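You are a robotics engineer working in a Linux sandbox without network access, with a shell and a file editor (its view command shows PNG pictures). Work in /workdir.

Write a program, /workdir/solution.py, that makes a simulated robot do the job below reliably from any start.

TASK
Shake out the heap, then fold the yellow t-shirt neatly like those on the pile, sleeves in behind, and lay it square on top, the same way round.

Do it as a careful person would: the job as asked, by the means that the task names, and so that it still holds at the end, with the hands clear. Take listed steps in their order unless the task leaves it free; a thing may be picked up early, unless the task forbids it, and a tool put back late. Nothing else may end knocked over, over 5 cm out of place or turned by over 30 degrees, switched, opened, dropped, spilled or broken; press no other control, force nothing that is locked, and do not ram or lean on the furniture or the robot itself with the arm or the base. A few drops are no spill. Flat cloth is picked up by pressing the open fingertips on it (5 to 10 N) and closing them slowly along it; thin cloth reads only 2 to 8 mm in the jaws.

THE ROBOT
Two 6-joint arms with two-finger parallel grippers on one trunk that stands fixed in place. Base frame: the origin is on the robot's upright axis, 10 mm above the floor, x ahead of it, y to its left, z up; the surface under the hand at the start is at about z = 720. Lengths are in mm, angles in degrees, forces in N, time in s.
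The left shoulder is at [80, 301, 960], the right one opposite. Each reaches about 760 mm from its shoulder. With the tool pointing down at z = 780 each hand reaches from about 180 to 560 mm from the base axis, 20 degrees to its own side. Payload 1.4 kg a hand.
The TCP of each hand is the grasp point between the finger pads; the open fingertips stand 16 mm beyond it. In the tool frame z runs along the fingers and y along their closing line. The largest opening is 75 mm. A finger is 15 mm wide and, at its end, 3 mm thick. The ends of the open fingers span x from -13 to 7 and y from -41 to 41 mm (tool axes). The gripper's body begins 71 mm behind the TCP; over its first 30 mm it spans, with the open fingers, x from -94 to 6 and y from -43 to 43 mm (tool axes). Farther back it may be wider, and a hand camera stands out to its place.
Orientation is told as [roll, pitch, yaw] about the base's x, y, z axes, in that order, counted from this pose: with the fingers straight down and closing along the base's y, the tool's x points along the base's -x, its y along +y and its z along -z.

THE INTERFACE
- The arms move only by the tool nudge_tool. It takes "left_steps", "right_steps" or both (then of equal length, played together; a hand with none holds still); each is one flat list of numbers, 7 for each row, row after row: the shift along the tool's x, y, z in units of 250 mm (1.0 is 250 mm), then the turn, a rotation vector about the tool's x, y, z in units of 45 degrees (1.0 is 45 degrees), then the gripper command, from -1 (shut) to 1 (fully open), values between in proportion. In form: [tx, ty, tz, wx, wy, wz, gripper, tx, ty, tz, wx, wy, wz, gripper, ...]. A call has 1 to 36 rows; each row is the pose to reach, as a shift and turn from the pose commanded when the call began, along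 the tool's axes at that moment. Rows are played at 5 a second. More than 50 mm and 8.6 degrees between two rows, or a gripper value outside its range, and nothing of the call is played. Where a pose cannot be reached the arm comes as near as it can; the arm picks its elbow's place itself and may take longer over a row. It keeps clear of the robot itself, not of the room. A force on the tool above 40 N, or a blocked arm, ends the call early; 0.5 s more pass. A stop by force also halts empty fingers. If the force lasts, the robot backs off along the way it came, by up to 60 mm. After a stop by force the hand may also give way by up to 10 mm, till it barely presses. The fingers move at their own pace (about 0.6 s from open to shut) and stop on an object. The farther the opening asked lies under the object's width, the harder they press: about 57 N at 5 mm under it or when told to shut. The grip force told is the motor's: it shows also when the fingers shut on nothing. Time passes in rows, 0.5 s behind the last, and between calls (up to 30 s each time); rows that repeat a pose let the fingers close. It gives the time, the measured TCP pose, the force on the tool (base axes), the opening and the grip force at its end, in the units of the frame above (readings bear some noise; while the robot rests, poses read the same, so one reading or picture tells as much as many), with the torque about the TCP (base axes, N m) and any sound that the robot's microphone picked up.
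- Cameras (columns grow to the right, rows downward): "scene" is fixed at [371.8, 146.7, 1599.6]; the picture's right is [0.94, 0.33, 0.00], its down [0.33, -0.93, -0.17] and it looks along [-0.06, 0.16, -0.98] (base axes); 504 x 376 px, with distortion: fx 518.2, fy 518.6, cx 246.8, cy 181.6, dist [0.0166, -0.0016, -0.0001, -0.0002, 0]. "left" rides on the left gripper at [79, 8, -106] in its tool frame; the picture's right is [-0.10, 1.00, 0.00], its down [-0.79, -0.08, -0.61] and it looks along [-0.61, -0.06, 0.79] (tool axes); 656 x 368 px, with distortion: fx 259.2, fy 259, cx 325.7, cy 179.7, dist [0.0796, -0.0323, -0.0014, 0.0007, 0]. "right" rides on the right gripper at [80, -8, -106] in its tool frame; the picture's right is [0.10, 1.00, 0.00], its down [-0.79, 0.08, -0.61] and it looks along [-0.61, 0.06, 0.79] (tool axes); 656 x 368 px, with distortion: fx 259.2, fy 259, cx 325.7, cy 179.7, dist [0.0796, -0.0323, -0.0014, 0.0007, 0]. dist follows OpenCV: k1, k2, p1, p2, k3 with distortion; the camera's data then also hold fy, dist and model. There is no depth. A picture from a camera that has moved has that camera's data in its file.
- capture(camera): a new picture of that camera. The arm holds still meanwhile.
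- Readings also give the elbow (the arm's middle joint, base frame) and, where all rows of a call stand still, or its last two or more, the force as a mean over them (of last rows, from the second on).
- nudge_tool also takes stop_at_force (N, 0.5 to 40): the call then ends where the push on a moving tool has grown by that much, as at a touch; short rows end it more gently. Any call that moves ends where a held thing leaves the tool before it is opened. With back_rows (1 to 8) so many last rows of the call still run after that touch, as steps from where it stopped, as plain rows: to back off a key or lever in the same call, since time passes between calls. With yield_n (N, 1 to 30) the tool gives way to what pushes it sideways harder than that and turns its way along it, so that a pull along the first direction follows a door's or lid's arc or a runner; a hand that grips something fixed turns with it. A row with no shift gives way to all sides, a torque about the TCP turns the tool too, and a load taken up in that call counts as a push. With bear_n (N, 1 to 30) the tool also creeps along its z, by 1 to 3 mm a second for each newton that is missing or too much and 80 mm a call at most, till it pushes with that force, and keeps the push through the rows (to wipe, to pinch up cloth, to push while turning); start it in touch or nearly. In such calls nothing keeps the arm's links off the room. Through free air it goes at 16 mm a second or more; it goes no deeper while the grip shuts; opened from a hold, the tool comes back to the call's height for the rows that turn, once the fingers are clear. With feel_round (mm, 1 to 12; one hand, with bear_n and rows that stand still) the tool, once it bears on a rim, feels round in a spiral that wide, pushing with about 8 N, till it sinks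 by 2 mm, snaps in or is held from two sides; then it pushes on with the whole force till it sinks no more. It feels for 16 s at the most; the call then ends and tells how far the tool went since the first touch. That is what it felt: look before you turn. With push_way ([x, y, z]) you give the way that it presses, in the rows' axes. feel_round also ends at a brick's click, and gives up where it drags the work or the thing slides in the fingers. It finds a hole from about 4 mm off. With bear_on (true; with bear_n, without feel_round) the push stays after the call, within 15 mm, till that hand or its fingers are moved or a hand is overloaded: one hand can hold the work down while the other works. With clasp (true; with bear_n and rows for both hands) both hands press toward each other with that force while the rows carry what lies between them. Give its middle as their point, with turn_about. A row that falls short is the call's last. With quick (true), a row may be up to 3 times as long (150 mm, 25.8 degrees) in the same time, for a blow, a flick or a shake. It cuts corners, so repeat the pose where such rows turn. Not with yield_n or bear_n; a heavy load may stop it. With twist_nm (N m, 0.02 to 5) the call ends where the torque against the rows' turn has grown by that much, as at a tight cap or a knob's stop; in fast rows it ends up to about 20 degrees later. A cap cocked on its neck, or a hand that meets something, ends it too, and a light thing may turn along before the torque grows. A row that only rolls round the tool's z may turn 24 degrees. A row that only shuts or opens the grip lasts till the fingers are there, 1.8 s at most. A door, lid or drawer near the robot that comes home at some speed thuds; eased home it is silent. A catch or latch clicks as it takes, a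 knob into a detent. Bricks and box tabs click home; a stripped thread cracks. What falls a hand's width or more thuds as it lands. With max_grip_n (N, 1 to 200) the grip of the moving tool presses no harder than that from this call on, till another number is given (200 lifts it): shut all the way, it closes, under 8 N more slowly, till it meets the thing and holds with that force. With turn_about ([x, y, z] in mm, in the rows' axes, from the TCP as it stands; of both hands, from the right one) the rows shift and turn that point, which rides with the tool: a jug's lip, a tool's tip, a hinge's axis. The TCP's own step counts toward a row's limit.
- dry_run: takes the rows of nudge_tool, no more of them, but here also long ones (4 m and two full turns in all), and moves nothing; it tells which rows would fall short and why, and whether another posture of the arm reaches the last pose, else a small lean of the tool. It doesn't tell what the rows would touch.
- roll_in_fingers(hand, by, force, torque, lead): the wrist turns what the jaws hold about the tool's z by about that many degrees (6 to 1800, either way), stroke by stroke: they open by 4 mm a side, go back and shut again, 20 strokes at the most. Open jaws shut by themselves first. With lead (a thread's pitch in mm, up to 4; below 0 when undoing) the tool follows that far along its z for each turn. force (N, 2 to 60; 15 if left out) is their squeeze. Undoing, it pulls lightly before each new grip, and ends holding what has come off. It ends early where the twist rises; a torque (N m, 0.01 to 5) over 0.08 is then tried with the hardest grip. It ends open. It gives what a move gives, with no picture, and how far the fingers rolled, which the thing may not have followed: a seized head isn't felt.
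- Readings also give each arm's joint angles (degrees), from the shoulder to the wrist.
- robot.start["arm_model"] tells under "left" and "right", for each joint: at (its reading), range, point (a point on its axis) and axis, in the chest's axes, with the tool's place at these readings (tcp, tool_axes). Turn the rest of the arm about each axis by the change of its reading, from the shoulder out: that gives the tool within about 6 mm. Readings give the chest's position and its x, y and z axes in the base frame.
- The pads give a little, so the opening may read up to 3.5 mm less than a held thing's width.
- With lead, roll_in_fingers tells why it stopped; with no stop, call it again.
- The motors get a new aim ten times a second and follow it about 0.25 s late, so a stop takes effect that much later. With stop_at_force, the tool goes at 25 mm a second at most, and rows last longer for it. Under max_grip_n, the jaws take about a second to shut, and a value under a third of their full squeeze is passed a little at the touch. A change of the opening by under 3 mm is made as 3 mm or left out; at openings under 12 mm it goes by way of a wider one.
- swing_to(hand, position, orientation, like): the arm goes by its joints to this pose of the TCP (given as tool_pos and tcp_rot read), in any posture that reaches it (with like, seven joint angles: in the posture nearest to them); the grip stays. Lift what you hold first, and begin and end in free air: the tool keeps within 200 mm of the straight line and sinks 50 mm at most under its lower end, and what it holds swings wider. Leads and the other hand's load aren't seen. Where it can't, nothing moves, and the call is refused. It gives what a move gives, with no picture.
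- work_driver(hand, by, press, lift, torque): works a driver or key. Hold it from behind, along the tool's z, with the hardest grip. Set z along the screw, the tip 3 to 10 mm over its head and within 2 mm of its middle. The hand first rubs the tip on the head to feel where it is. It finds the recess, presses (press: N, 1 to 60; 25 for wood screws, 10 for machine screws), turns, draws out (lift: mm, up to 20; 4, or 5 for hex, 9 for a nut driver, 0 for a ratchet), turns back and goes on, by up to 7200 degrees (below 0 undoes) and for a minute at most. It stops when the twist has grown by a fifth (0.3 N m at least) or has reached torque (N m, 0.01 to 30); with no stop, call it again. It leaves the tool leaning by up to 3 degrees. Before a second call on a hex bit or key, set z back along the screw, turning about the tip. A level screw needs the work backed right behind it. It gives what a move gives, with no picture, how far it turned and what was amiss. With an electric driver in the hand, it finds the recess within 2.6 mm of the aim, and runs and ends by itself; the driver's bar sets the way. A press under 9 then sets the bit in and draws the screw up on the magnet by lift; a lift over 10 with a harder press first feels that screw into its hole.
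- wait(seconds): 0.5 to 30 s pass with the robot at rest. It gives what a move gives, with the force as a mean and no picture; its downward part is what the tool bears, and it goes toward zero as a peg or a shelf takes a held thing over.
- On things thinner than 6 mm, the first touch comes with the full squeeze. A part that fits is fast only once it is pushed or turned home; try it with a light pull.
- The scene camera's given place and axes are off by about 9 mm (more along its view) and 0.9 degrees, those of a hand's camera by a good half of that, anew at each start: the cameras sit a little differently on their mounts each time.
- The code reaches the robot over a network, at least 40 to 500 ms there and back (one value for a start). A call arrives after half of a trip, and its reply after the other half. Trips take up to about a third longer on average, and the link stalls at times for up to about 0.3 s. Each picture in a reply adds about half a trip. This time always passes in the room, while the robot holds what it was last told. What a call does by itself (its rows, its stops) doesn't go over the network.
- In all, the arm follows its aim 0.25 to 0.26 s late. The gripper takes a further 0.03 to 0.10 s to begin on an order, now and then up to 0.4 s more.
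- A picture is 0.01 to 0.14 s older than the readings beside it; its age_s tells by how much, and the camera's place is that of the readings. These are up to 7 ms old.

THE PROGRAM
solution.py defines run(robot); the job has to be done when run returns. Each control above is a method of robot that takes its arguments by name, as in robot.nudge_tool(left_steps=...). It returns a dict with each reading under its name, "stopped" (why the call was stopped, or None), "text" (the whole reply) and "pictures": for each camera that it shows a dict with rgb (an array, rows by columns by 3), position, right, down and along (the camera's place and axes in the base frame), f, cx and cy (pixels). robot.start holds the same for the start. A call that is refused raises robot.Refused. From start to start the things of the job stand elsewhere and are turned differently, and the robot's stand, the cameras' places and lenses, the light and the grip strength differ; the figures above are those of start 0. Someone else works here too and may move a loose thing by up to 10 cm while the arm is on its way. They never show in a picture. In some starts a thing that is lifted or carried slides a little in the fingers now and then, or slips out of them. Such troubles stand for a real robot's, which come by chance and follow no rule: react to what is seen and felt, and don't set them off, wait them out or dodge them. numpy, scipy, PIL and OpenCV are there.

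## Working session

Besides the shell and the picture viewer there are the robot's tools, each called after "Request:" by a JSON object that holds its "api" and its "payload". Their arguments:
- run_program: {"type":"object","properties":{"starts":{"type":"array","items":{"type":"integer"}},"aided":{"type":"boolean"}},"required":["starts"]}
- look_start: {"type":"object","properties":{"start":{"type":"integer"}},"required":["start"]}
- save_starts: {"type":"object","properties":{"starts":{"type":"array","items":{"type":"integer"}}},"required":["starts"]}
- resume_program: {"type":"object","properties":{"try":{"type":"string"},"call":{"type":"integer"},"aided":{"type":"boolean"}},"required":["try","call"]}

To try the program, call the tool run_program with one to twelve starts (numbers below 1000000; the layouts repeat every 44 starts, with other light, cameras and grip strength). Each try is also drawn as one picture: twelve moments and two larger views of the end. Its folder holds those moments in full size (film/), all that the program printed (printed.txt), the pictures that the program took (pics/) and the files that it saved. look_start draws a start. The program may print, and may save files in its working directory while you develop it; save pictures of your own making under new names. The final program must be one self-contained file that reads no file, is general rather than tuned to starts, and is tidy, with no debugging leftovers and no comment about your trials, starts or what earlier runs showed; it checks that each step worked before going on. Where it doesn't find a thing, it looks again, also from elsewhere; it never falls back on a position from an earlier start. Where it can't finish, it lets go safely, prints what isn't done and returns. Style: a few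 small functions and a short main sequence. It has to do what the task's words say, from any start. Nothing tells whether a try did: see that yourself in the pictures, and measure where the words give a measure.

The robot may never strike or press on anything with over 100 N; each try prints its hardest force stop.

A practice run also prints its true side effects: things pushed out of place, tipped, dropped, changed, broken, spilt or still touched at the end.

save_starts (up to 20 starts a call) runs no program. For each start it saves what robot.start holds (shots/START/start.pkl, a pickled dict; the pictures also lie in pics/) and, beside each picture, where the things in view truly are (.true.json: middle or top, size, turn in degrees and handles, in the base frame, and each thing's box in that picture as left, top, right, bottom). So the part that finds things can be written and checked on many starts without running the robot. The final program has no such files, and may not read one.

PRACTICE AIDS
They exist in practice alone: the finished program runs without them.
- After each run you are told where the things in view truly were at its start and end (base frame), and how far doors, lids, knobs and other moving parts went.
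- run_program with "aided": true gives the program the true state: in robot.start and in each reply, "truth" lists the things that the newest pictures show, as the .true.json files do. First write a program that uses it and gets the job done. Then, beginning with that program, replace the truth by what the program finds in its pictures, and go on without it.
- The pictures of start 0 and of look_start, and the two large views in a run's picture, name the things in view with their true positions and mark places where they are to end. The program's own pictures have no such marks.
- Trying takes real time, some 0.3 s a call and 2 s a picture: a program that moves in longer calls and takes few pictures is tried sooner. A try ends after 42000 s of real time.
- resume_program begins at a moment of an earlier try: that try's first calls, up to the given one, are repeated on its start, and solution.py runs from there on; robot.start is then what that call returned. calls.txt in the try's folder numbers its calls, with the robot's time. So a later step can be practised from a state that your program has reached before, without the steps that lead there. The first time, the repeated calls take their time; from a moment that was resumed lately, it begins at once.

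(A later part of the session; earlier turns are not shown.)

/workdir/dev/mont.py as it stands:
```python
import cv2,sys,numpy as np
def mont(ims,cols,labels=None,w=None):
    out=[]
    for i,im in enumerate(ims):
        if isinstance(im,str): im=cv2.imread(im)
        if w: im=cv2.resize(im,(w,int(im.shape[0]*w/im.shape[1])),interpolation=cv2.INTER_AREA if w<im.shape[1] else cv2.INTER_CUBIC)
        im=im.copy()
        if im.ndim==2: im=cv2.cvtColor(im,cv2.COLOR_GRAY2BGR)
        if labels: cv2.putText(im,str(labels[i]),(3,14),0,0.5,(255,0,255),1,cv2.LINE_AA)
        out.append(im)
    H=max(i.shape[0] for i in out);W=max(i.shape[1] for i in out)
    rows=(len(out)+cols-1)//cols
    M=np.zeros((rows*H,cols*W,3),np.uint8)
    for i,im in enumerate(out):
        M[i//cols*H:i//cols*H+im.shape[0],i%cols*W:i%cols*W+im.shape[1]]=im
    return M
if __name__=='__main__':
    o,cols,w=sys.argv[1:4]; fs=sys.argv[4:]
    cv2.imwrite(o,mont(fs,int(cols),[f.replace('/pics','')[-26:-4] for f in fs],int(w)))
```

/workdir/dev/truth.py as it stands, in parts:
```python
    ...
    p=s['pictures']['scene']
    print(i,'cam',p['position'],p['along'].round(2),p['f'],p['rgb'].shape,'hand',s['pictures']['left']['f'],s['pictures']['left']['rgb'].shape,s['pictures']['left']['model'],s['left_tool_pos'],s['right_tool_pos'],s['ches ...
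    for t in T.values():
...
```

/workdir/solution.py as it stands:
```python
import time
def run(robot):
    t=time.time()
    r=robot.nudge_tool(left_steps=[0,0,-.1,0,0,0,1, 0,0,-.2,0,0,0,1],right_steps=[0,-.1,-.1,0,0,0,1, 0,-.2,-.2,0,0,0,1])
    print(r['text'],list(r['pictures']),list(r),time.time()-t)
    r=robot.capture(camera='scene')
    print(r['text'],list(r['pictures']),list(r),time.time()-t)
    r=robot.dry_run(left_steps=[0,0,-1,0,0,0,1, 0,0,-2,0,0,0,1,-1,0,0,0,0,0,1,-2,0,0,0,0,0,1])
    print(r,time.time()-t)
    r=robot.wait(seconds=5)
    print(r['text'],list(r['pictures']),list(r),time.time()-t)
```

View /workdir/runs/003_start0/film.png

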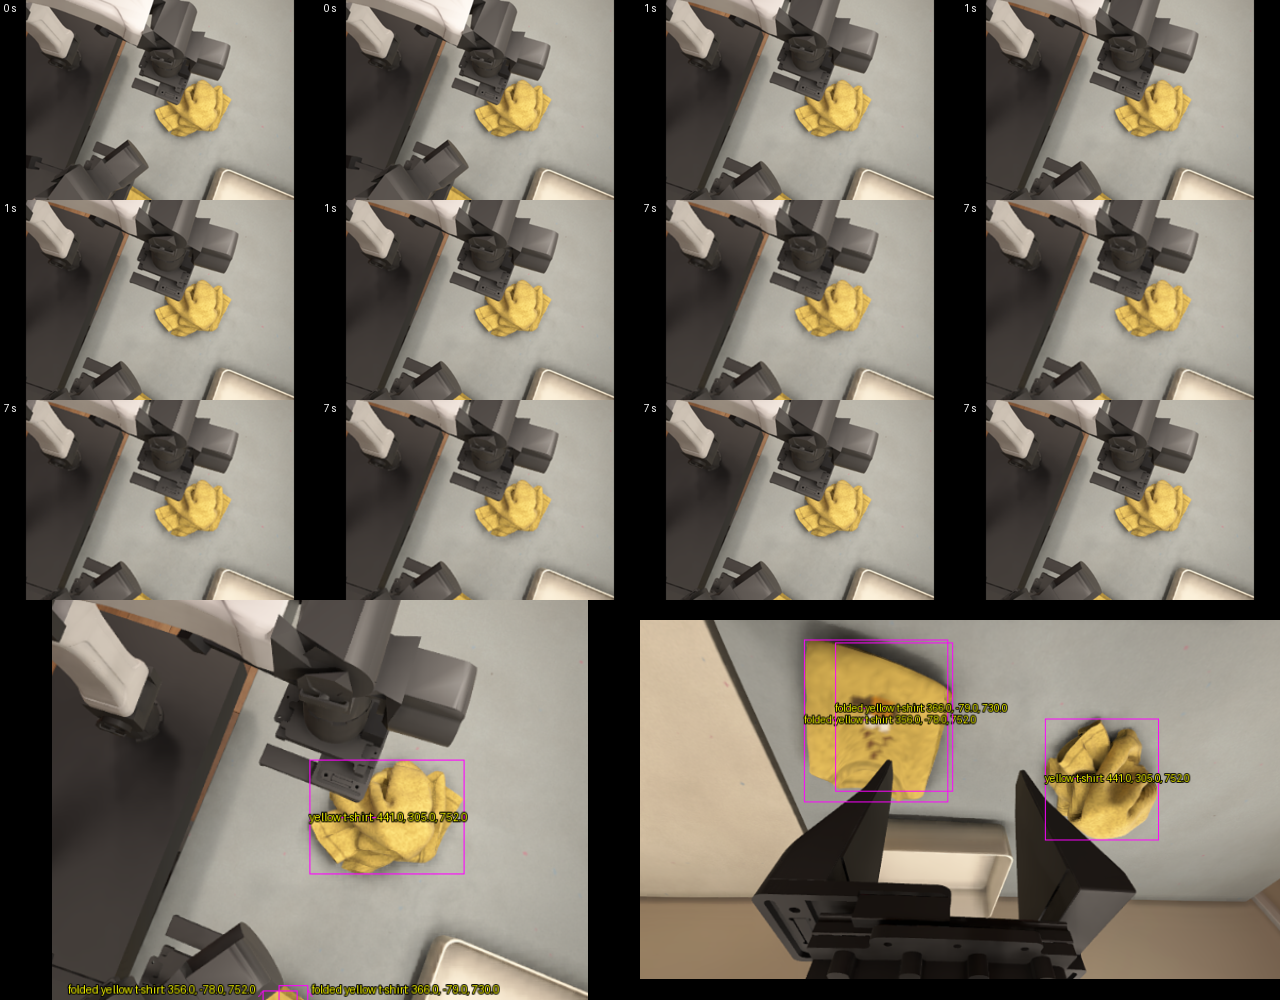

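```bash
cd /workdir; cat > dev/lib.py <<'E'
import time, pickle
import cv2
import numpy as np
from scipy.spatial.transform import Rotation as Rot

DOWN = np.diag([-1.0, 1.0, -1.0])
TIP = np.array([-3.0, 0.0, 16.0])
BASE = {'left': np.array([60.0, 300.0]), 'right': np.array([60.0, -300.0])}
SIDES = ('left', 'right')

def rot(axis, deg):
    axis = np.asarray(axis, float)
    return Rot.from_rotvec(axis / np.linalg.norm(axis) * np.radians(deg)).as_matrix()

def heading(deg):
    return np.array([np.cos(np.radians(deg)), np.sin(np.radians(deg))])

def bearing(v):
    return float(np.degrees(np.arctan2(v[1], v[0])))

def attitude(yaw, lean=0.0, toward=None):
    """Fingers down, turned by yaw, then their tips leaned out along the bearing 'toward'."""
    t = heading(yaw if toward is None else toward)
    return rot([t[1], -t[0], 0], lean) @ rot([0, 0, 1], yaw) @ DOWN

def joints(side, tip, R):
    w = tip - R @ (TIP + [44.0, 0, 166.3])
    d = w[:2] - BASE[side]
    az = bearing(d)
    L = rot([0, 0, 1], -az) @ R
    pitch = np.arctan2(L[0, 2], -L[2, 2])
    sway = np.degrees(np.arcsin(np.clip(L[1, 2], -1, 1)))
    roll = np.degrees(np.arctan2(-L[1, 0], L[1, 1]))
    r = np.hypot(*d) - 20 - 74 * np.sin(pitch)
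    z = w[2] - 960 + 74 * np.cos(pitch)
    c = (r * r + z * z - 264 ** 2 - 252.2 ** 2) / (2 * 264 * 252.2)
    if abs(c) > 1:
        return None
    el = np.arccos(c)
    sh = np.degrees(np.arctan2(r, z) - np.arctan2(252.2 * np.sin(el), 264 + 252.2 * c))
    el = np.degrees(el)
    return np.array([az, sh, el, 180 - np.degrees(pitch) - sh - el, sway, roll])

LO = np.array([-140, -88, 2, -88, -88, -118]); HI = np.array([140, 118, 175, 88, 88, 118])
def margin(side, tip, R):
    q = joints(side, np.asarray(tip, float), R)
    return -99.0 if q is None else float(min((q - LO).min(), (HI - q).min()))

class Bot:
    def __init__(s, robot):
        s.robot = robot; s.r = robot.start; s.cmd = {}; s.grip = {}; s.n = 0; s.t0 = time.time(); s.log = []
        for a in SIDES:
            s.cmd[a] = s.pose(a)
            w = s.r[a + '_gripper_width']
            s.grip[a] = w if s.r[a + '_finger_force'] < 5 else 0
    def pose(s, a):
        R = Rot.from_euler('xyz', s.r[a + '_tcp_rot'], degrees=True).as_matrix() @ DOWN
        return np.array(s.r[a + '_tool_pos']) + R @ TIP, R
    def play(s, rows, **kw):
        """rows: side -> list of (tip, R, opening)"""
        n = max(len(v) for v in rows.values())
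        for k in range(0, n, 36):
            args = {}
            for a, rr in rows.items():
                rr = (rr + [rr[-1]] * n)[:n][k:k + 36]
                p0, R0 = s.cmd[a]; flat = []
                for p, R, g in rr:
                    flat += list(R0.T @ ((p - R @ TIP) - (p0 - R0 @ TIP)) / 250)
                    flat += list(Rot.from_matrix(R0.T @ R).as_rotvec(degrees=True) / 45) + [g / 37.5 - 1]
                args[a + '_steps'] = [float(v) for v in flat]
                s.cmd[a] = rr[-1][:2]; s.grip[a] = rr[-1][2]
            s.r = s.robot.nudge_tool(**args, **kw); s.n += 1
            s.log.append((s.n, dict(s.cmd), kw, {k: v for k, v in s.r.items() if k != 'pictures'}))
            for a in rows:
                p, R = s.pose(a)
                e = Rot.from_matrix(R @ s.cmd[a][1].T).as_rotvec(degrees=True)
                print(f"[{s.n} t={s.r['time_s']} w={time.time()-s.t0:.0f}] {a[0]} tip {p.round(1)} err {(p - s.cmd[a][0]).round(1)} {e.round(1)} F {s.r[a+'_wrist_force']} g {s.r[a+'_gripper_width']}/{s.r[a+'_finger_force']}", kw or '', s.r['stopped'] or '')
                if s.r['stopped'] or any(k.startswith(a + ' hand out of reach') for k in s.r):
                    s.cmd[a] = (p, R)
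            known = ('time_s', 'tool_pos', 'tcp_rot', 'wrist_force', 'moment', 'gripper_width', 'finger_force', 'joint angles', 'elbow', 'chest', 'joints allow', 'mean force')
            for l in s.r['text'].split('\n'):
                if not any(k in l.split(':')[0] for k in known): print('     !', l)
            if s.r['stopped']: break
        return s.r
    def path(s, a, way, step=40, turn=8, start=None):
        """way: list of (tip|None, R|None, opening|None[, rows])"""
        p, R, g = start or (*s.cmd[a], s.grip[a]); out = []
        for w in way:
            p1 = p if w[0] is None else np.asarray(w[0], float); R1 = R if w[1] is None else w[1]; g1 = g if w[2] is None else w[2]
            rv = Rot.from_matrix(R.T @ R1).as_rotvec()
            n = int(max(1, np.ceil(np.linalg.norm(p1 - p) / step), np.ceil(np.degrees(np.linalg.norm(rv)) / turn), w[3] if len(w) > 3 else 1))
            for i in range(1, n + 1):
                out.append((p + (p1 - p) * i / n, R @ Rot.from_rotvec(rv * i / n).as_matrix(), g + (g1 - g) * i / n))
            p, R, g = p1, R1, g1
        m = min(margin(a, o[0], o[1]) for o in out)
        if m < 0: print('   margin', a, m)
        return out
    def go(s, a, *way, step=40, **kw):
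        return s.play({a: s.path(a, way, step)}, **kw)
    def both(s, lw, rw, step=40, turn=8, **kw):
        rows = {a: [] for a in SIDES}
        for l, r in zip(lw, rw):
            st = {a: rows[a][-1] if rows[a] else None for a in SIDES}
            n = max(len(s.path('left', [l], step, turn, start=st['left'])), len(s.path('right', [r], step, turn, start=st['right'])))
            rows['left'] += s.path('left', [(*l[:3], n)], step, turn, start=st['left']); rows['right'] += s.path('right', [(*r[:3], n)], step, turn, start=st['right'])
        return s.play(rows, **kw)
    def cap(s, *cams):
        out = []
        for c in cams:
            r = s.robot.capture(camera=c); s.n += 1
            out.append(r['pictures'][c])
            for t in r.get('truth', []):
                if t['name'] == 'yellow t-shirt':
                    s.shirt = t; print(f'[{s.n}] cap {c} own', np.array(t['own_corners']).astype(int).tolist(), 'neck', t['neck'], 'open', t['lies_open'], 'top', t['top_z'])
        return out[0]
E
python3 - <<'E'
import pickle,sys
sys.path.insert(0,'/workdir/dev')
from lib import *
np.set_printoptions(suppress=True,linewidth=200)
for i in (0,3,7,11):
    s=pickle.load(open(f'/workdir/shots/{i}/start.pkl','rb'))
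    class R: start=s
    b=Bot(R)
    for a in SIDES: print(joints(a,*b.pose(a)).round(1),s[a+'_joint angles'])
# reach table
for lean in (0,15,30,40,50,60,75,90):
    print('lean',lean,end=': ')
    for z in (722,765,850,950,1050,1150,1250,1350):
        ok=[r for r in range(50,800,5) if margin('left',[60+r,300,z],attitude(0,lean))>3]
        print(z,(ok[0],ok[-1]) if ok else None,end=' ')
    print()
E
```

```text
[ 2.2  0.8 87.4 91.8 -0.2 -2.6] [-2.2, 0.8, 0.0, 101.3, 78.0, 89.8, -2.6]
[ 54.2  37.6  45.2  98.2   0.4 -53.8] [54.2, 37.6, 0.0, 58.9, 84.5, 89.6, 53.8]
[-2.8 11.9 80.8 87.6  0.3  2.7] [2.8, 11.8, 0.0, 94.6, 73.8, 90.3, 2.8]
[ 48.3  25.4  62.8  91.8   0.2 -48.2] [48.3, 25.5, 0.0, 76.6, 78.0, 89.7, 48.1]
[ 0.6 -7.5 97.5 89.9  0.1 -0.6] [-0.6, -7.5, 0.0, 111.3, 76.1, 90.1, -0.6]
[ 51.9  33.6  47.3  99.2   0.4 -51.7] [51.9, 33.6, 0.0, 61.0, 85.5, 89.6, 51.7]
[ 29.1  14.9  77.9  87.3   0.3 -28.9] [-29.1, 14.9, 0.0, 91.6, 73.6, 90.3, -28.9]
[ 53.4  35.5  47.9  96.5  -0.2 -53. ] [53.4, 35.6, 0.0, 61.6, 82.8, 90.2, 53.0]
lean 0: 722 (50, 490) 765 (50, 480) 850 (50, 430) 950 None 1050 None 1150 None 1250 None 1350 None 
lean 15: 722 (80, 560) 765 (50, 555) 850 (55, 535) 950 (130, 460) 1050 None 1150 None 1250 None 1350 None 
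lean 30: 722 (155, 625) 765 (105, 625) 850 (80, 610) 950 (110, 570) 1050 (205, 475) 1150 None 1250 None 1350 None 
lean 40: 722 (190, 665) 765 (180, 665) 850 (130, 655) 950 (105, 620) 1050 (160, 560) 1150 None 1250 None 1350 None 
lean 50: 722 (255, 700) 765 (230, 705) 850 (175, 695) 950 (120, 670) 1050 (130, 615) 1150 (210, 530) 1250 None 1350 None 
lean 60: 722 (330, 730) 765 (295, 735) 850 (210, 730) 950 (175, 710) 1050 (140, 670) 1150 (150, 595) 1250 (275, 455) 1350 None 
lean 75: 722 (455, 755) 765 (425, 760) 850 (315, 770) 950 (240, 760) 1050 (180, 730) 1150 (170, 675) 1250 (170, 585) 1350 (295, 390) 
lean 90: 722 (560, 750) 765 (545, 765) 850 (490, 785) 950 (300, 790) 1050 (245, 775) 1150 (185, 735) 1250 (185, 670) 1350 (185, 555) 
```

```bash
cd /workdir; cat > dev/vis.py <<'E'
import cv2,json,numpy as np
def load(path):
    p={k:(np.array(v) if isinstance(v,list) else v) for k,v in json.load(open(path[:-4]+'.json')).items()}
    p['rgb']=cv2.imread(path)[:,:,::-1].copy(); return p
def project(pic,P):
    d=np.asarray(P,float)-pic['position']
    z=d@pic['along']; z=np.where(z>1,z,np.nan); x=d@pic['right']/z; y=d@pic['down']/z
    k1,k2,p1,p2,k3=pic['dist']; r=x*x+y*y; r=np.where(r<2.6,r,np.nan); f=1+k1*r+k2*r*r+k3*r**3
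    return np.nan_to_num(np.stack([pic['f']*(x*f+2*p1*x*y+p2*(r+2*x*x))+pic['cx'],pic['fy']*(y*f+p1*(r+2*y*y)+2*p2*x*y)+pic['cy']],-1),nan=-99)
def top(pic,z,x0=100,x1=950,y0=-400,y1=900,res=2.,grid=True):
    """x up, y left"""
    X,Y=np.meshgrid(np.arange(x1,x0,-res),np.arange(y1,y0,-res),indexing='ij')
    uv=project(pic,np.stack([X,Y,np.full_like(X,z)],-1)).astype(np.float32)
    im=cv2.remap(pic['rgb'],uv[...,0],uv[...,1],cv2.INTER_CUBIC)[:,:,::-1].copy()
    if grid:
        for x in range(-200,1200,100):
            for y in range(-500,1200,100):
                cv2.drawMarker(im,(int((y1-y)/res),int((x1-x)/res)),(255,0,0),0,4)
            cv2.putText(im,str(x),(0,int((x1-x)/res)+4),0,.35,(255,80,0))
        for y in range(-500,1200,100): cv2.putText(im,str(y),(int((y1-y)/res)-10,im.shape[0]-3),0,.35,(255,80,0))
    return im
E
python3 - <<'E'
import sys; sys.path.insert(0,'/workdir/dev')
from vis import *; from mont import mont
ims=[]
for i in range(20):
    t=json.load(open(f'/workdir/shots/{i}/pics/000_scene.true.json'))['things'][0]; z=t['own_corners'][0][2]-2
    a=[top(load(f'/workdir/shots/{i}/pics/000_{c}.png'),z,0,1000,-450,1100,3.2) for c in('scene','left','right')]
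    im=a[0]; m=im.sum(2)==0; im[m]=(np.maximum(a[1],a[2])*.6).astype(np.uint8)[m]
    ims.append(im)
cv2.imwrite('/workdir/view/a.png',mont(ims,4,list(range(20))))
E
```

```text
(no output)
```

View /workdir/view/a.png

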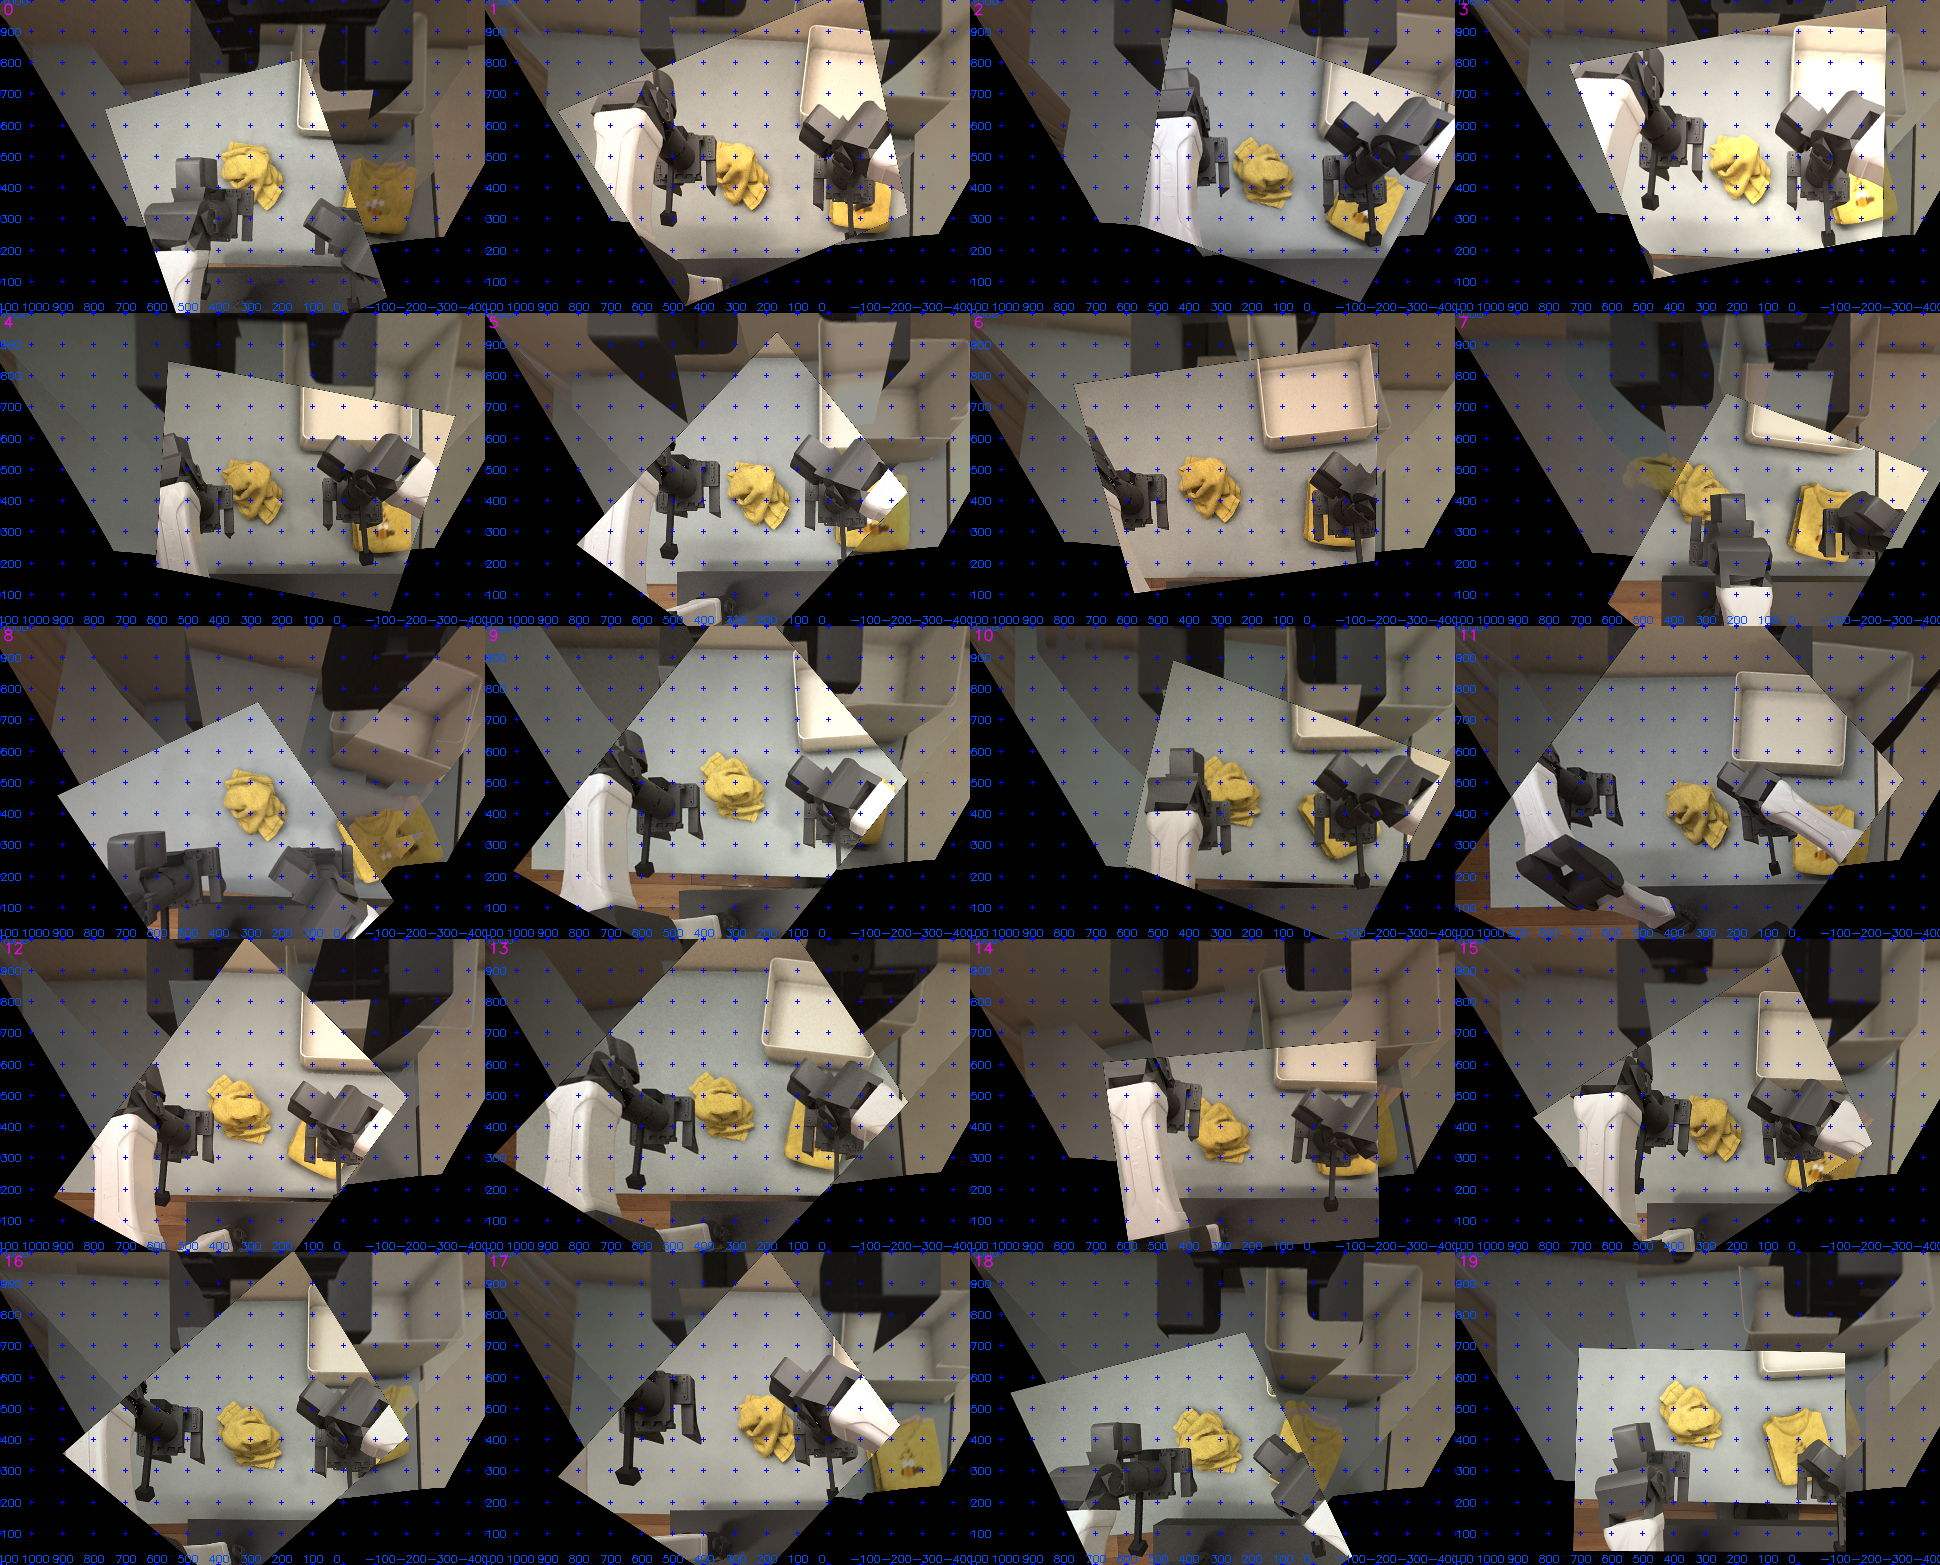

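```bash
cd /workdir; python3 - <<'E'
s=open('dev/lib.py').read()
s=s.replace("    el = np.degrees(el)\n","    el = np.degrees(el) + 13.8\n").replace("-88, 2, -88","-88, 14, -88")
open('dev/lib.py','w').write(s)
E
cat > dev/mk.sh <<'E'
#!/bin/bash
cat /workdir/dev/lib.py - > /workdir/solution.py
E
chmod +x dev/mk.sh
cat > dev/show.sh <<'E'
#!/bin/bash
# show.sh [rundir] [cols] [w] [glob]
d=${1:-$(ls -d /workdir/runs/* | tail -1)}; [ "$d" = "-" ] && d=$(ls -d /workdir/runs/* | tail -1)
python3 /workdir/dev/mont.py /workdir/view/a.png ${2:-4} ${3:-480} $(ls $d/pics/${4:-*}.png | grep -v /000_)
E
chmod +x dev/show.sh
dev/mk.sh <<'E'
def run(robot):
    np.set_printoptions(suppress=True)
    b=Bot(robot); b.cap('scene'); c=np.array(b.shirt['own_corners']); zt=c[0,2]-2
    pr=np.array([372,112,zt]); pl=np.array([535,240,zt])
    RR=attitude(50,10,53); RL=attitude(-30,15,-7)
    b.both([(pl+[0,0,170],RL,50)],[(pr+[0,-50,170],RR,50)])
    for a,p in (('left',pl),('right',pr)):
        b.go(a,(p+[0,0,130],None,None),(p+[0,0,30],None,None))
        b.cap(a)
        b.go(a,(p+[0,0,5],None,None,3))
        b.go(a,(None,None,None,6),bear_n=6)
        b.cmd[a]=b.pose(a)
        b.cap(a)
        b.go(a,(None,None,0,8),(None,None,0,2),bear_n=6)
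        b.cap(a)
    b.cap('scene')
    b.both([(pl+[0,0,100],None,None)],[(pr+[0,0,100],None,None)],step=20)
    b.cap('scene')
    b.both([([450,300,1000],attitude(0,40),None),([450,330,1200],attitude(-10,70),None)],[([400,20,1000],attitude(40,40),None),([450,-30,1200],attitude(30,70),None)],step=30)
    b.cap('scene','left','right')
    b.both([([450,370,1200],None,None)],[([450,-70,1200],None,None)],step=10)
    b.cap('scene','left','right')
E
```

```text
(no output)
```

Request:
{"api": "run_program", "payload": {"starts": [3], "aided": true}}

```text
start 3: the program ran to its end; ended at 34 s after 27 calls; force stops 0; side effects: gift tee is still touched; picture: runs/004_start3/film.png
truly, at the start (base frame, mm): yellow t-shirt middle [459.0, 178.0, 757.0], its own corners (two of the hem, then the upper outer ends) [[459.0, 257.0, 726.0], [464.0, 184.0, 726.0], [358.0, 134.0, 726.0], [539.0, 227.0, 726.0]], the middle of its top edge [431.0, 95.0, 730.0], 20% lying open; folded yellow t-shirt middle [391.0, -192.0, 756.0], turned -77.0 degrees; folded yellow t-shirt middle [401.0, -181.0, 735.0], turned -80.0 degrees
truly, at the end (base frame, mm): yellow t-shirt middle [444.0, 169.0, 1105.0], its own corners (two of the hem, then the upper outer ends) [[434.0, 294.0, 914.0], [446.0, 13.0, 935.0], [444.0, -32.0, 1164.0], [460.0, 395.0, 1131.0]], the middle of its top edge [446.0, 163.0, 1078.0], 14% lying open; folded yellow t-shirt middle [391.0, -192.0, 756.0], turned -77.0 degrees
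41, 726]] neck [440.0, 96.0, 730.0] open 0.22 top 823.0
[12 t=19.0 w=151] r tip [371.6 114.1 732.7] err [-0.4  2.1  3.7] [ 0.6 -0.1 -0. ] F [0.6, 1.4, 0.0] g 50.0/0.2  
[13 t=20.8 w=174] r tip [374.3 118.1 729.3] err [2.3 6.1 0.3] [ 0.9 -0.4 -0. ] F [-1.5, -2.6, 5.0] g 50.0/0.0 {'bear_n': 6} 
[14] cap right own [[459, 257, 726], [465, 185, 726], [362, 140, 726], [568, 241, 726]] neck [440.0, 96.0, 730.0] open 0.22 top 823.0
[15 t=25.4 w=230] r tip [378.6 125.7 728.2] err [ 4.3  7.6 -1.1] [ 1.1 -0.5  0.1] F [-1.8, -4.7, 8.3] g 3.1/56.6 {'bear_n': 6} 
[16] cap right own [[459, 258, 726], [466, 186, 726], [379, 139, 726], [568, 241, 726]] neck [440.0, 96.0, 730.0] open 0.21 top 823.0
[17] cap scene own [[459, 258, 726], [466, 186, 726], [379, 139, 726], [568, 241, 726]] neck [440.0, 96.0, 730.0] open 0.21 top 823.0
[18 t=27.5 w=256] l tip [534.8 239.7 791. ] err [ -0.2  -0.3 -33. ] [-0.   1.6 -0.5] F [-0.5, 0.7, -0.8] g 2.7/59.0  
[18 t=27.5 w=256] r tip [369.9 111.6 789.3] err [ -2.1  -0.4 -34.7] [-1.2  1.1  0. ] F [-6.3, -9.0, -0.9] g 3.1/57.3  
[19] cap scene own [[458, 259, 726], [461, 186, 726], [365, 120, 775], [548, 265, 726]] neck [442.0, 95.0, 731.0] open 0.21 top 825.0
[20 t=31.3 w=296] l tip [ 459.3  326.8 1167.1] err [  9.3  -3.2 -32.9] [-0.5  2.2 -0.6] F [-0.1, -2.0, -2.7] g 2.7/59.9  
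[20 t=31.3 w=296] r tip [ 450.4  -21.  1164.1] err [  0.4   9.  -35.9] [-1.6  1.5  1. ] F [-1.3, -1.9, -4.4] g 3.1/56.8  
[21] cap scene own [[444, 303, 899], [457, 8, 916], [448, -6, 1159], [465, 378, 1131]] neck [458.0, 159.0, 1050.0] open 0.17 top 1194.0
[22] cap left own [[445, 302, 899], [450, 8, 916], [448, -6, 1160], [466, 378, 1131]] neck [458.0, 159.0, 1050.0] open 0.18 top 1194.0
[23] cap right own [[435, 302, 899], [450, 9, 916], [448, -6, 1160], [466, 378, 1131]] neck [457.0, 159.0, 1050.0] open 0.18 top 1194.0
[24 t=33.4 w=319] l tip [ 456.7  352.3 1171.5] err [  6.7 -17.7 -28.5] [-2.3  1.6 -3.7] F [-0.6, -4.2, -1.3] g 2.7/59.2  
[24 t=33.4 w=319] r tip [ 446.1  -47.6 1167.9] err [ -3.9  22.4 -32.1] [-0.2  1.4  3.6] F [2.2, 6.2, 3.4] g 3.1/56.9  
[25] cap scene own [[432, 294, 914], [443, 13, 935], [445, -32, 1163], [460, 395, 1131]] neck [448.0, 163.0, 1078.0] open 0.15 top 1199.0
[26] cap left own [[432, 293, 914], [446, 13, 935], [444, -32, 1164], [459, 395, 1131]] neck [447.0, 163.0, 1078.0] open 0.15 top 1200.0
[27] cap right own [[433, 293, 914], [447, 13, 935], [444, -32, 1164], [461, 395, 1131]] neck [445.0, 163.0, 1078.0] open 0.14 top 1200.0
```

```bash
cd /workdir; dev/show.sh; cat $(ls -d runs/* | tail -1)/printed.txt | head -20
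```

```text
[1] cap scene own [[459, 257, 726], [464, 184, 726], [358, 134, 726], [539, 227, 726]] neck [431.0, 95.0, 730.0] open 0.2 top 836.0
[2 t=2.2 w=2] l tip [533.4 241.6 894.6] err [-1.6  1.6  0.6] [0.1 0.  0.6] F [-4.7, 0.5, 0.2] g 50.2/0.1  
[2 t=2.2 w=2] r tip [372.9  58.3 895.1] err [ 0.9 -3.7  1.1] [-0.2  0.  -0.7] F [-7.7, -7.4, -2.7] g 50.0/0.1  
[3 t=3.6 w=4] l tip [536.4 240.7 756.7] err [1.4 0.7 2.7] [ 0.1 -0.4  0.4] F [0.7, 0.2, 0.9] g 50.2/0.0  
[4] cap left own [[459, 257, 726], [464, 184, 726], [358, 134, 726], [539, 227, 726]] neck [431.0, 95.0, 730.0] open 0.2 top 832.0
[5 t=5.1 w=16] l tip [537.7 240.8 733.8] err [2.7 0.8 4.8] [ 0.1 -0.8  0.5] F [1.3, -0.2, 1.1] g 50.2/0.1  
[6 t=6.9 w=33] l tip [541.4 241.1 731.6] err [6.4 1.1 2.6] [ 0.1 -1.1  0.4] F [-6.6, 1.4, 5.7] g 50.2/0.0 {'bear_n': 6} 
[7] cap left own [[459, 257, 726], [463, 184, 726], [358, 134, 726], [542, 227, 726]] neck [431.0, 95.0, 730.0] open 0.2 top 823.0
[8 t=15.7 w=111] l tip [554.3 237.  728.6] err [12.9 -4.1 -3. ] [-0.6 -1.5 -0.4] F [-3.5, 0.2, 7.6] g 2.7/58.9 {'bear_n': 6} 
[9] cap left own [[459, 257, 726], [464, 185, 726], [359, 134, 726], [568, 241, 726]] neck [440.0, 96.0, 730.0] open 0.22 top 823.0
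[10 t=17.6 w=133] r tip [370.7 113.2 758.3] err [-1.3  1.2  4.3] [ 0.6 -0.1 -0.2] F [1.2, 0.0, 0.9] g 50.0/0.0  
[11] cap right own [[459, 257, 726], [464, 185, 726], [359, 134, 726], [568, 241, 726]] neck [440.0, 96.0, 730.0] open 0.22 top 823.0
[12 t=19.0 w=151] r tip [371.6 114.1 732.7] err [-0.4  2.1  3.7] [ 0.6 -0.1 -0. ] F [0.6, 1.4, 0.0] g 50.0/0.2  
[13 t=20.8 w=174] r tip [374.3 118.1 729.3] err [2.3 6.1 0.3] [ 0.9 -0.4 -0. ] F [-1.5, -2.6, 5.0] g 50.0/0.0 {'bear_n': 6} 
[14] cap right own [[459, 257, 726], [465, 185, 726], [362, 140, 726], [568, 241, 726]] neck [440.0, 96.0, 730.0] open 0.22 top 823.0
[15 t=25.4 w=230] r tip [378.6 125.7 728.2] err [ 4.3  7.6 -1.1] [ 1.1 -0.5  0.1] F [-1.8, -4.7, 8.3] g 3.1/56.6 {'bear_n': 6} 
[16] cap right own [[459, 258, 726], [466, 186, 726], [379, 139, 726], [568, 241, 726]] neck [440.0, 96.0, 730.0] open 0.21 top 823.0
[17] cap scene own [[459, 258, 726], [466, 186, 726], [379, 139, 726], [568, 241, 726]] neck [440.0, 96.0, 730.0] open 0.21 top 823.0
[18 t=27.5 w=256] l tip [534.8 239.7 791. ] err [ -0.2  -0.3 -33. ] [-0.   1.6 -0.5] F [-0.5, 0.7, -0.8] g 2.7/59.0  
[18 t=27.5 w=256] r tip [369.9 111.6 789.3] err [ -2.1  -0.4 -34.7] [-1.2  1.1  0. ] F [-6.3, -9.0, -0.9] g 3.1/57.3  
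```

View /workdir/view/a.png

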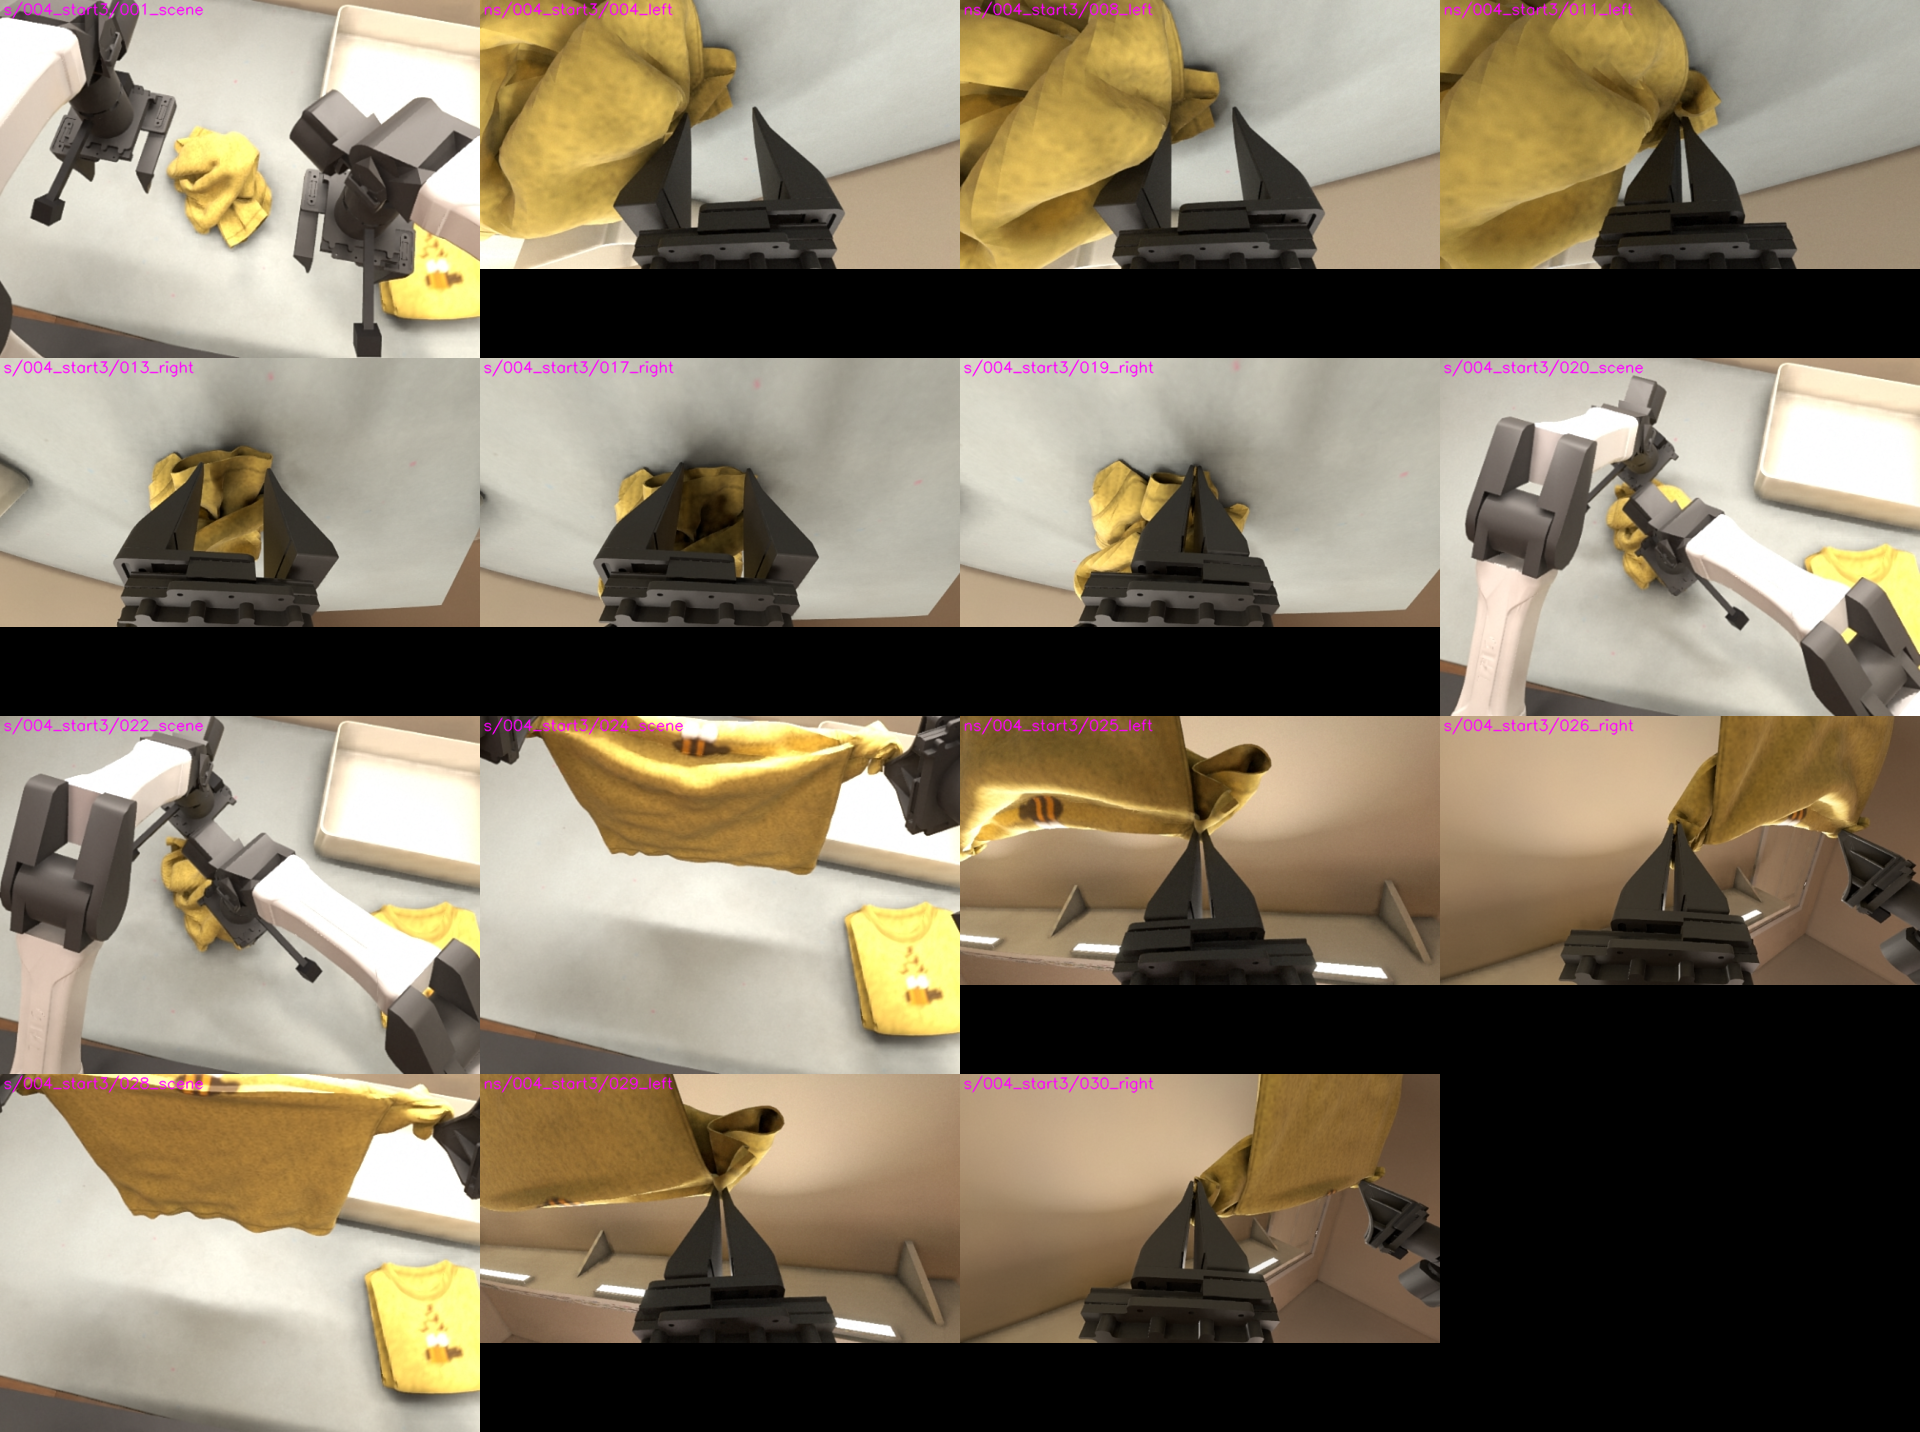

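```bash
cd /workdir; cat runs/004_start3/calls.txt | tr '\n' ';'; dev/mk.sh <<'E'
def run(robot):
    np.set_printoptions(suppress=True)
    print('WALL',time.time())
    b=Bot(robot); b.cap('scene'); c=np.array(b.shirt['own_corners']); zt=c[0,2]-2
    pile=[t for t in robot.start['truth'] if t['name'].startswith('folded')][0]['centre']
    px,py,pz=pile
    b.go('right',([250,-350,950],attitude(0,0),None))
    for d,yaw,lean in (((0,60,200),-40,10),((-30,60,120),-50,0),((30,0,60),0,15),((0,0,60),-100,15),((60,0,230),-45,30),((-50,120,150),-50,-20)):
        p=np.array(pile)+d; b.go('left',(p,attitude(yaw,lean,bearing(p[:2]-BASE['left'])),None)); b.cap('left','scene')
    for p,yaw,lean in (((260,500),0,0),((400,560),30,0),((400,560),120,0),((560,560),30,25)):
        R=attitude(yaw,lean,bearing(p-BASE['left']))
        b.go('left',([*b.cmd['left'][0][:2],zt+170],None,None),([*p,zt+170],R,40),([*p,zt+20],R,40))
        for h in (10,5,0,-5,-10,-15):
            b.go('left',([*p,zt+h],R,40))
        b.cap('left','scene')
    b.go('left',([400,560,zt+150],attitude(30),75),([250,560,950],attitude(60),None))
    b.cap('scene')
    for d,yaw,lean in (((-60,-30,180),30,0),((0,0,100),50,0),((30,0,60),0,15),((0,0,60),100,15),((60,0,230),45,30),((-50,-50,150),30,-20)):
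        p=np.array(pile)+d; b.go('right',(p,attitude(yaw,lean,bearing(p[:2]-BASE['right'])),None)); b.cap('right','scene')
    print('WALL',time.time())
    b.go('right',([250,-350,950],attitude(0,0),None))
    p=np.array(b.shirt['centre'])
    b.go('left',([*p[:2],zt+150],attitude(0),75),([*p[:2],zt+70],None,None),(None,None,0,4),([*p[:2],zt+150],None,None),([*p[:2],zt+300],attitude(0,30),None),([*p[:2],zt+500],attitude(0,70),None))
    b.cap('scene','left')
    pickle.dump(b.log,open('log.pkl','wb'))
    print('WALL',time.time())
E
```

```text
1 0.1 s capture;2 2.2 s nudge_tool;3 3.6 s nudge_tool;4 3.8 s capture;5 5.1 s nudge_tool;6 6.9 s nudge_tool;7 7.0 s capture;8 15.7 s nudge_tool;9 15.8 s capture;10 17.6 s nudge_tool;11 17.7 s capture;12 19.0 s nudge_tool;13 20.8 s nudge_tool;14 20.9 s capture;15 25.4 s nudge_tool;16 25.6 s capture;17 25.8 s capture;18 27.5 s nudge_tool;19 27.6 s capture;20 31.3 s nudge_tool;21 31.4 s capture;22 31.6 s capture;23 31.8 s capture;24 33.4 s nudge_tool;25 33.5 s capture;26 33.7 s capture;27 33.9 s capture;
```

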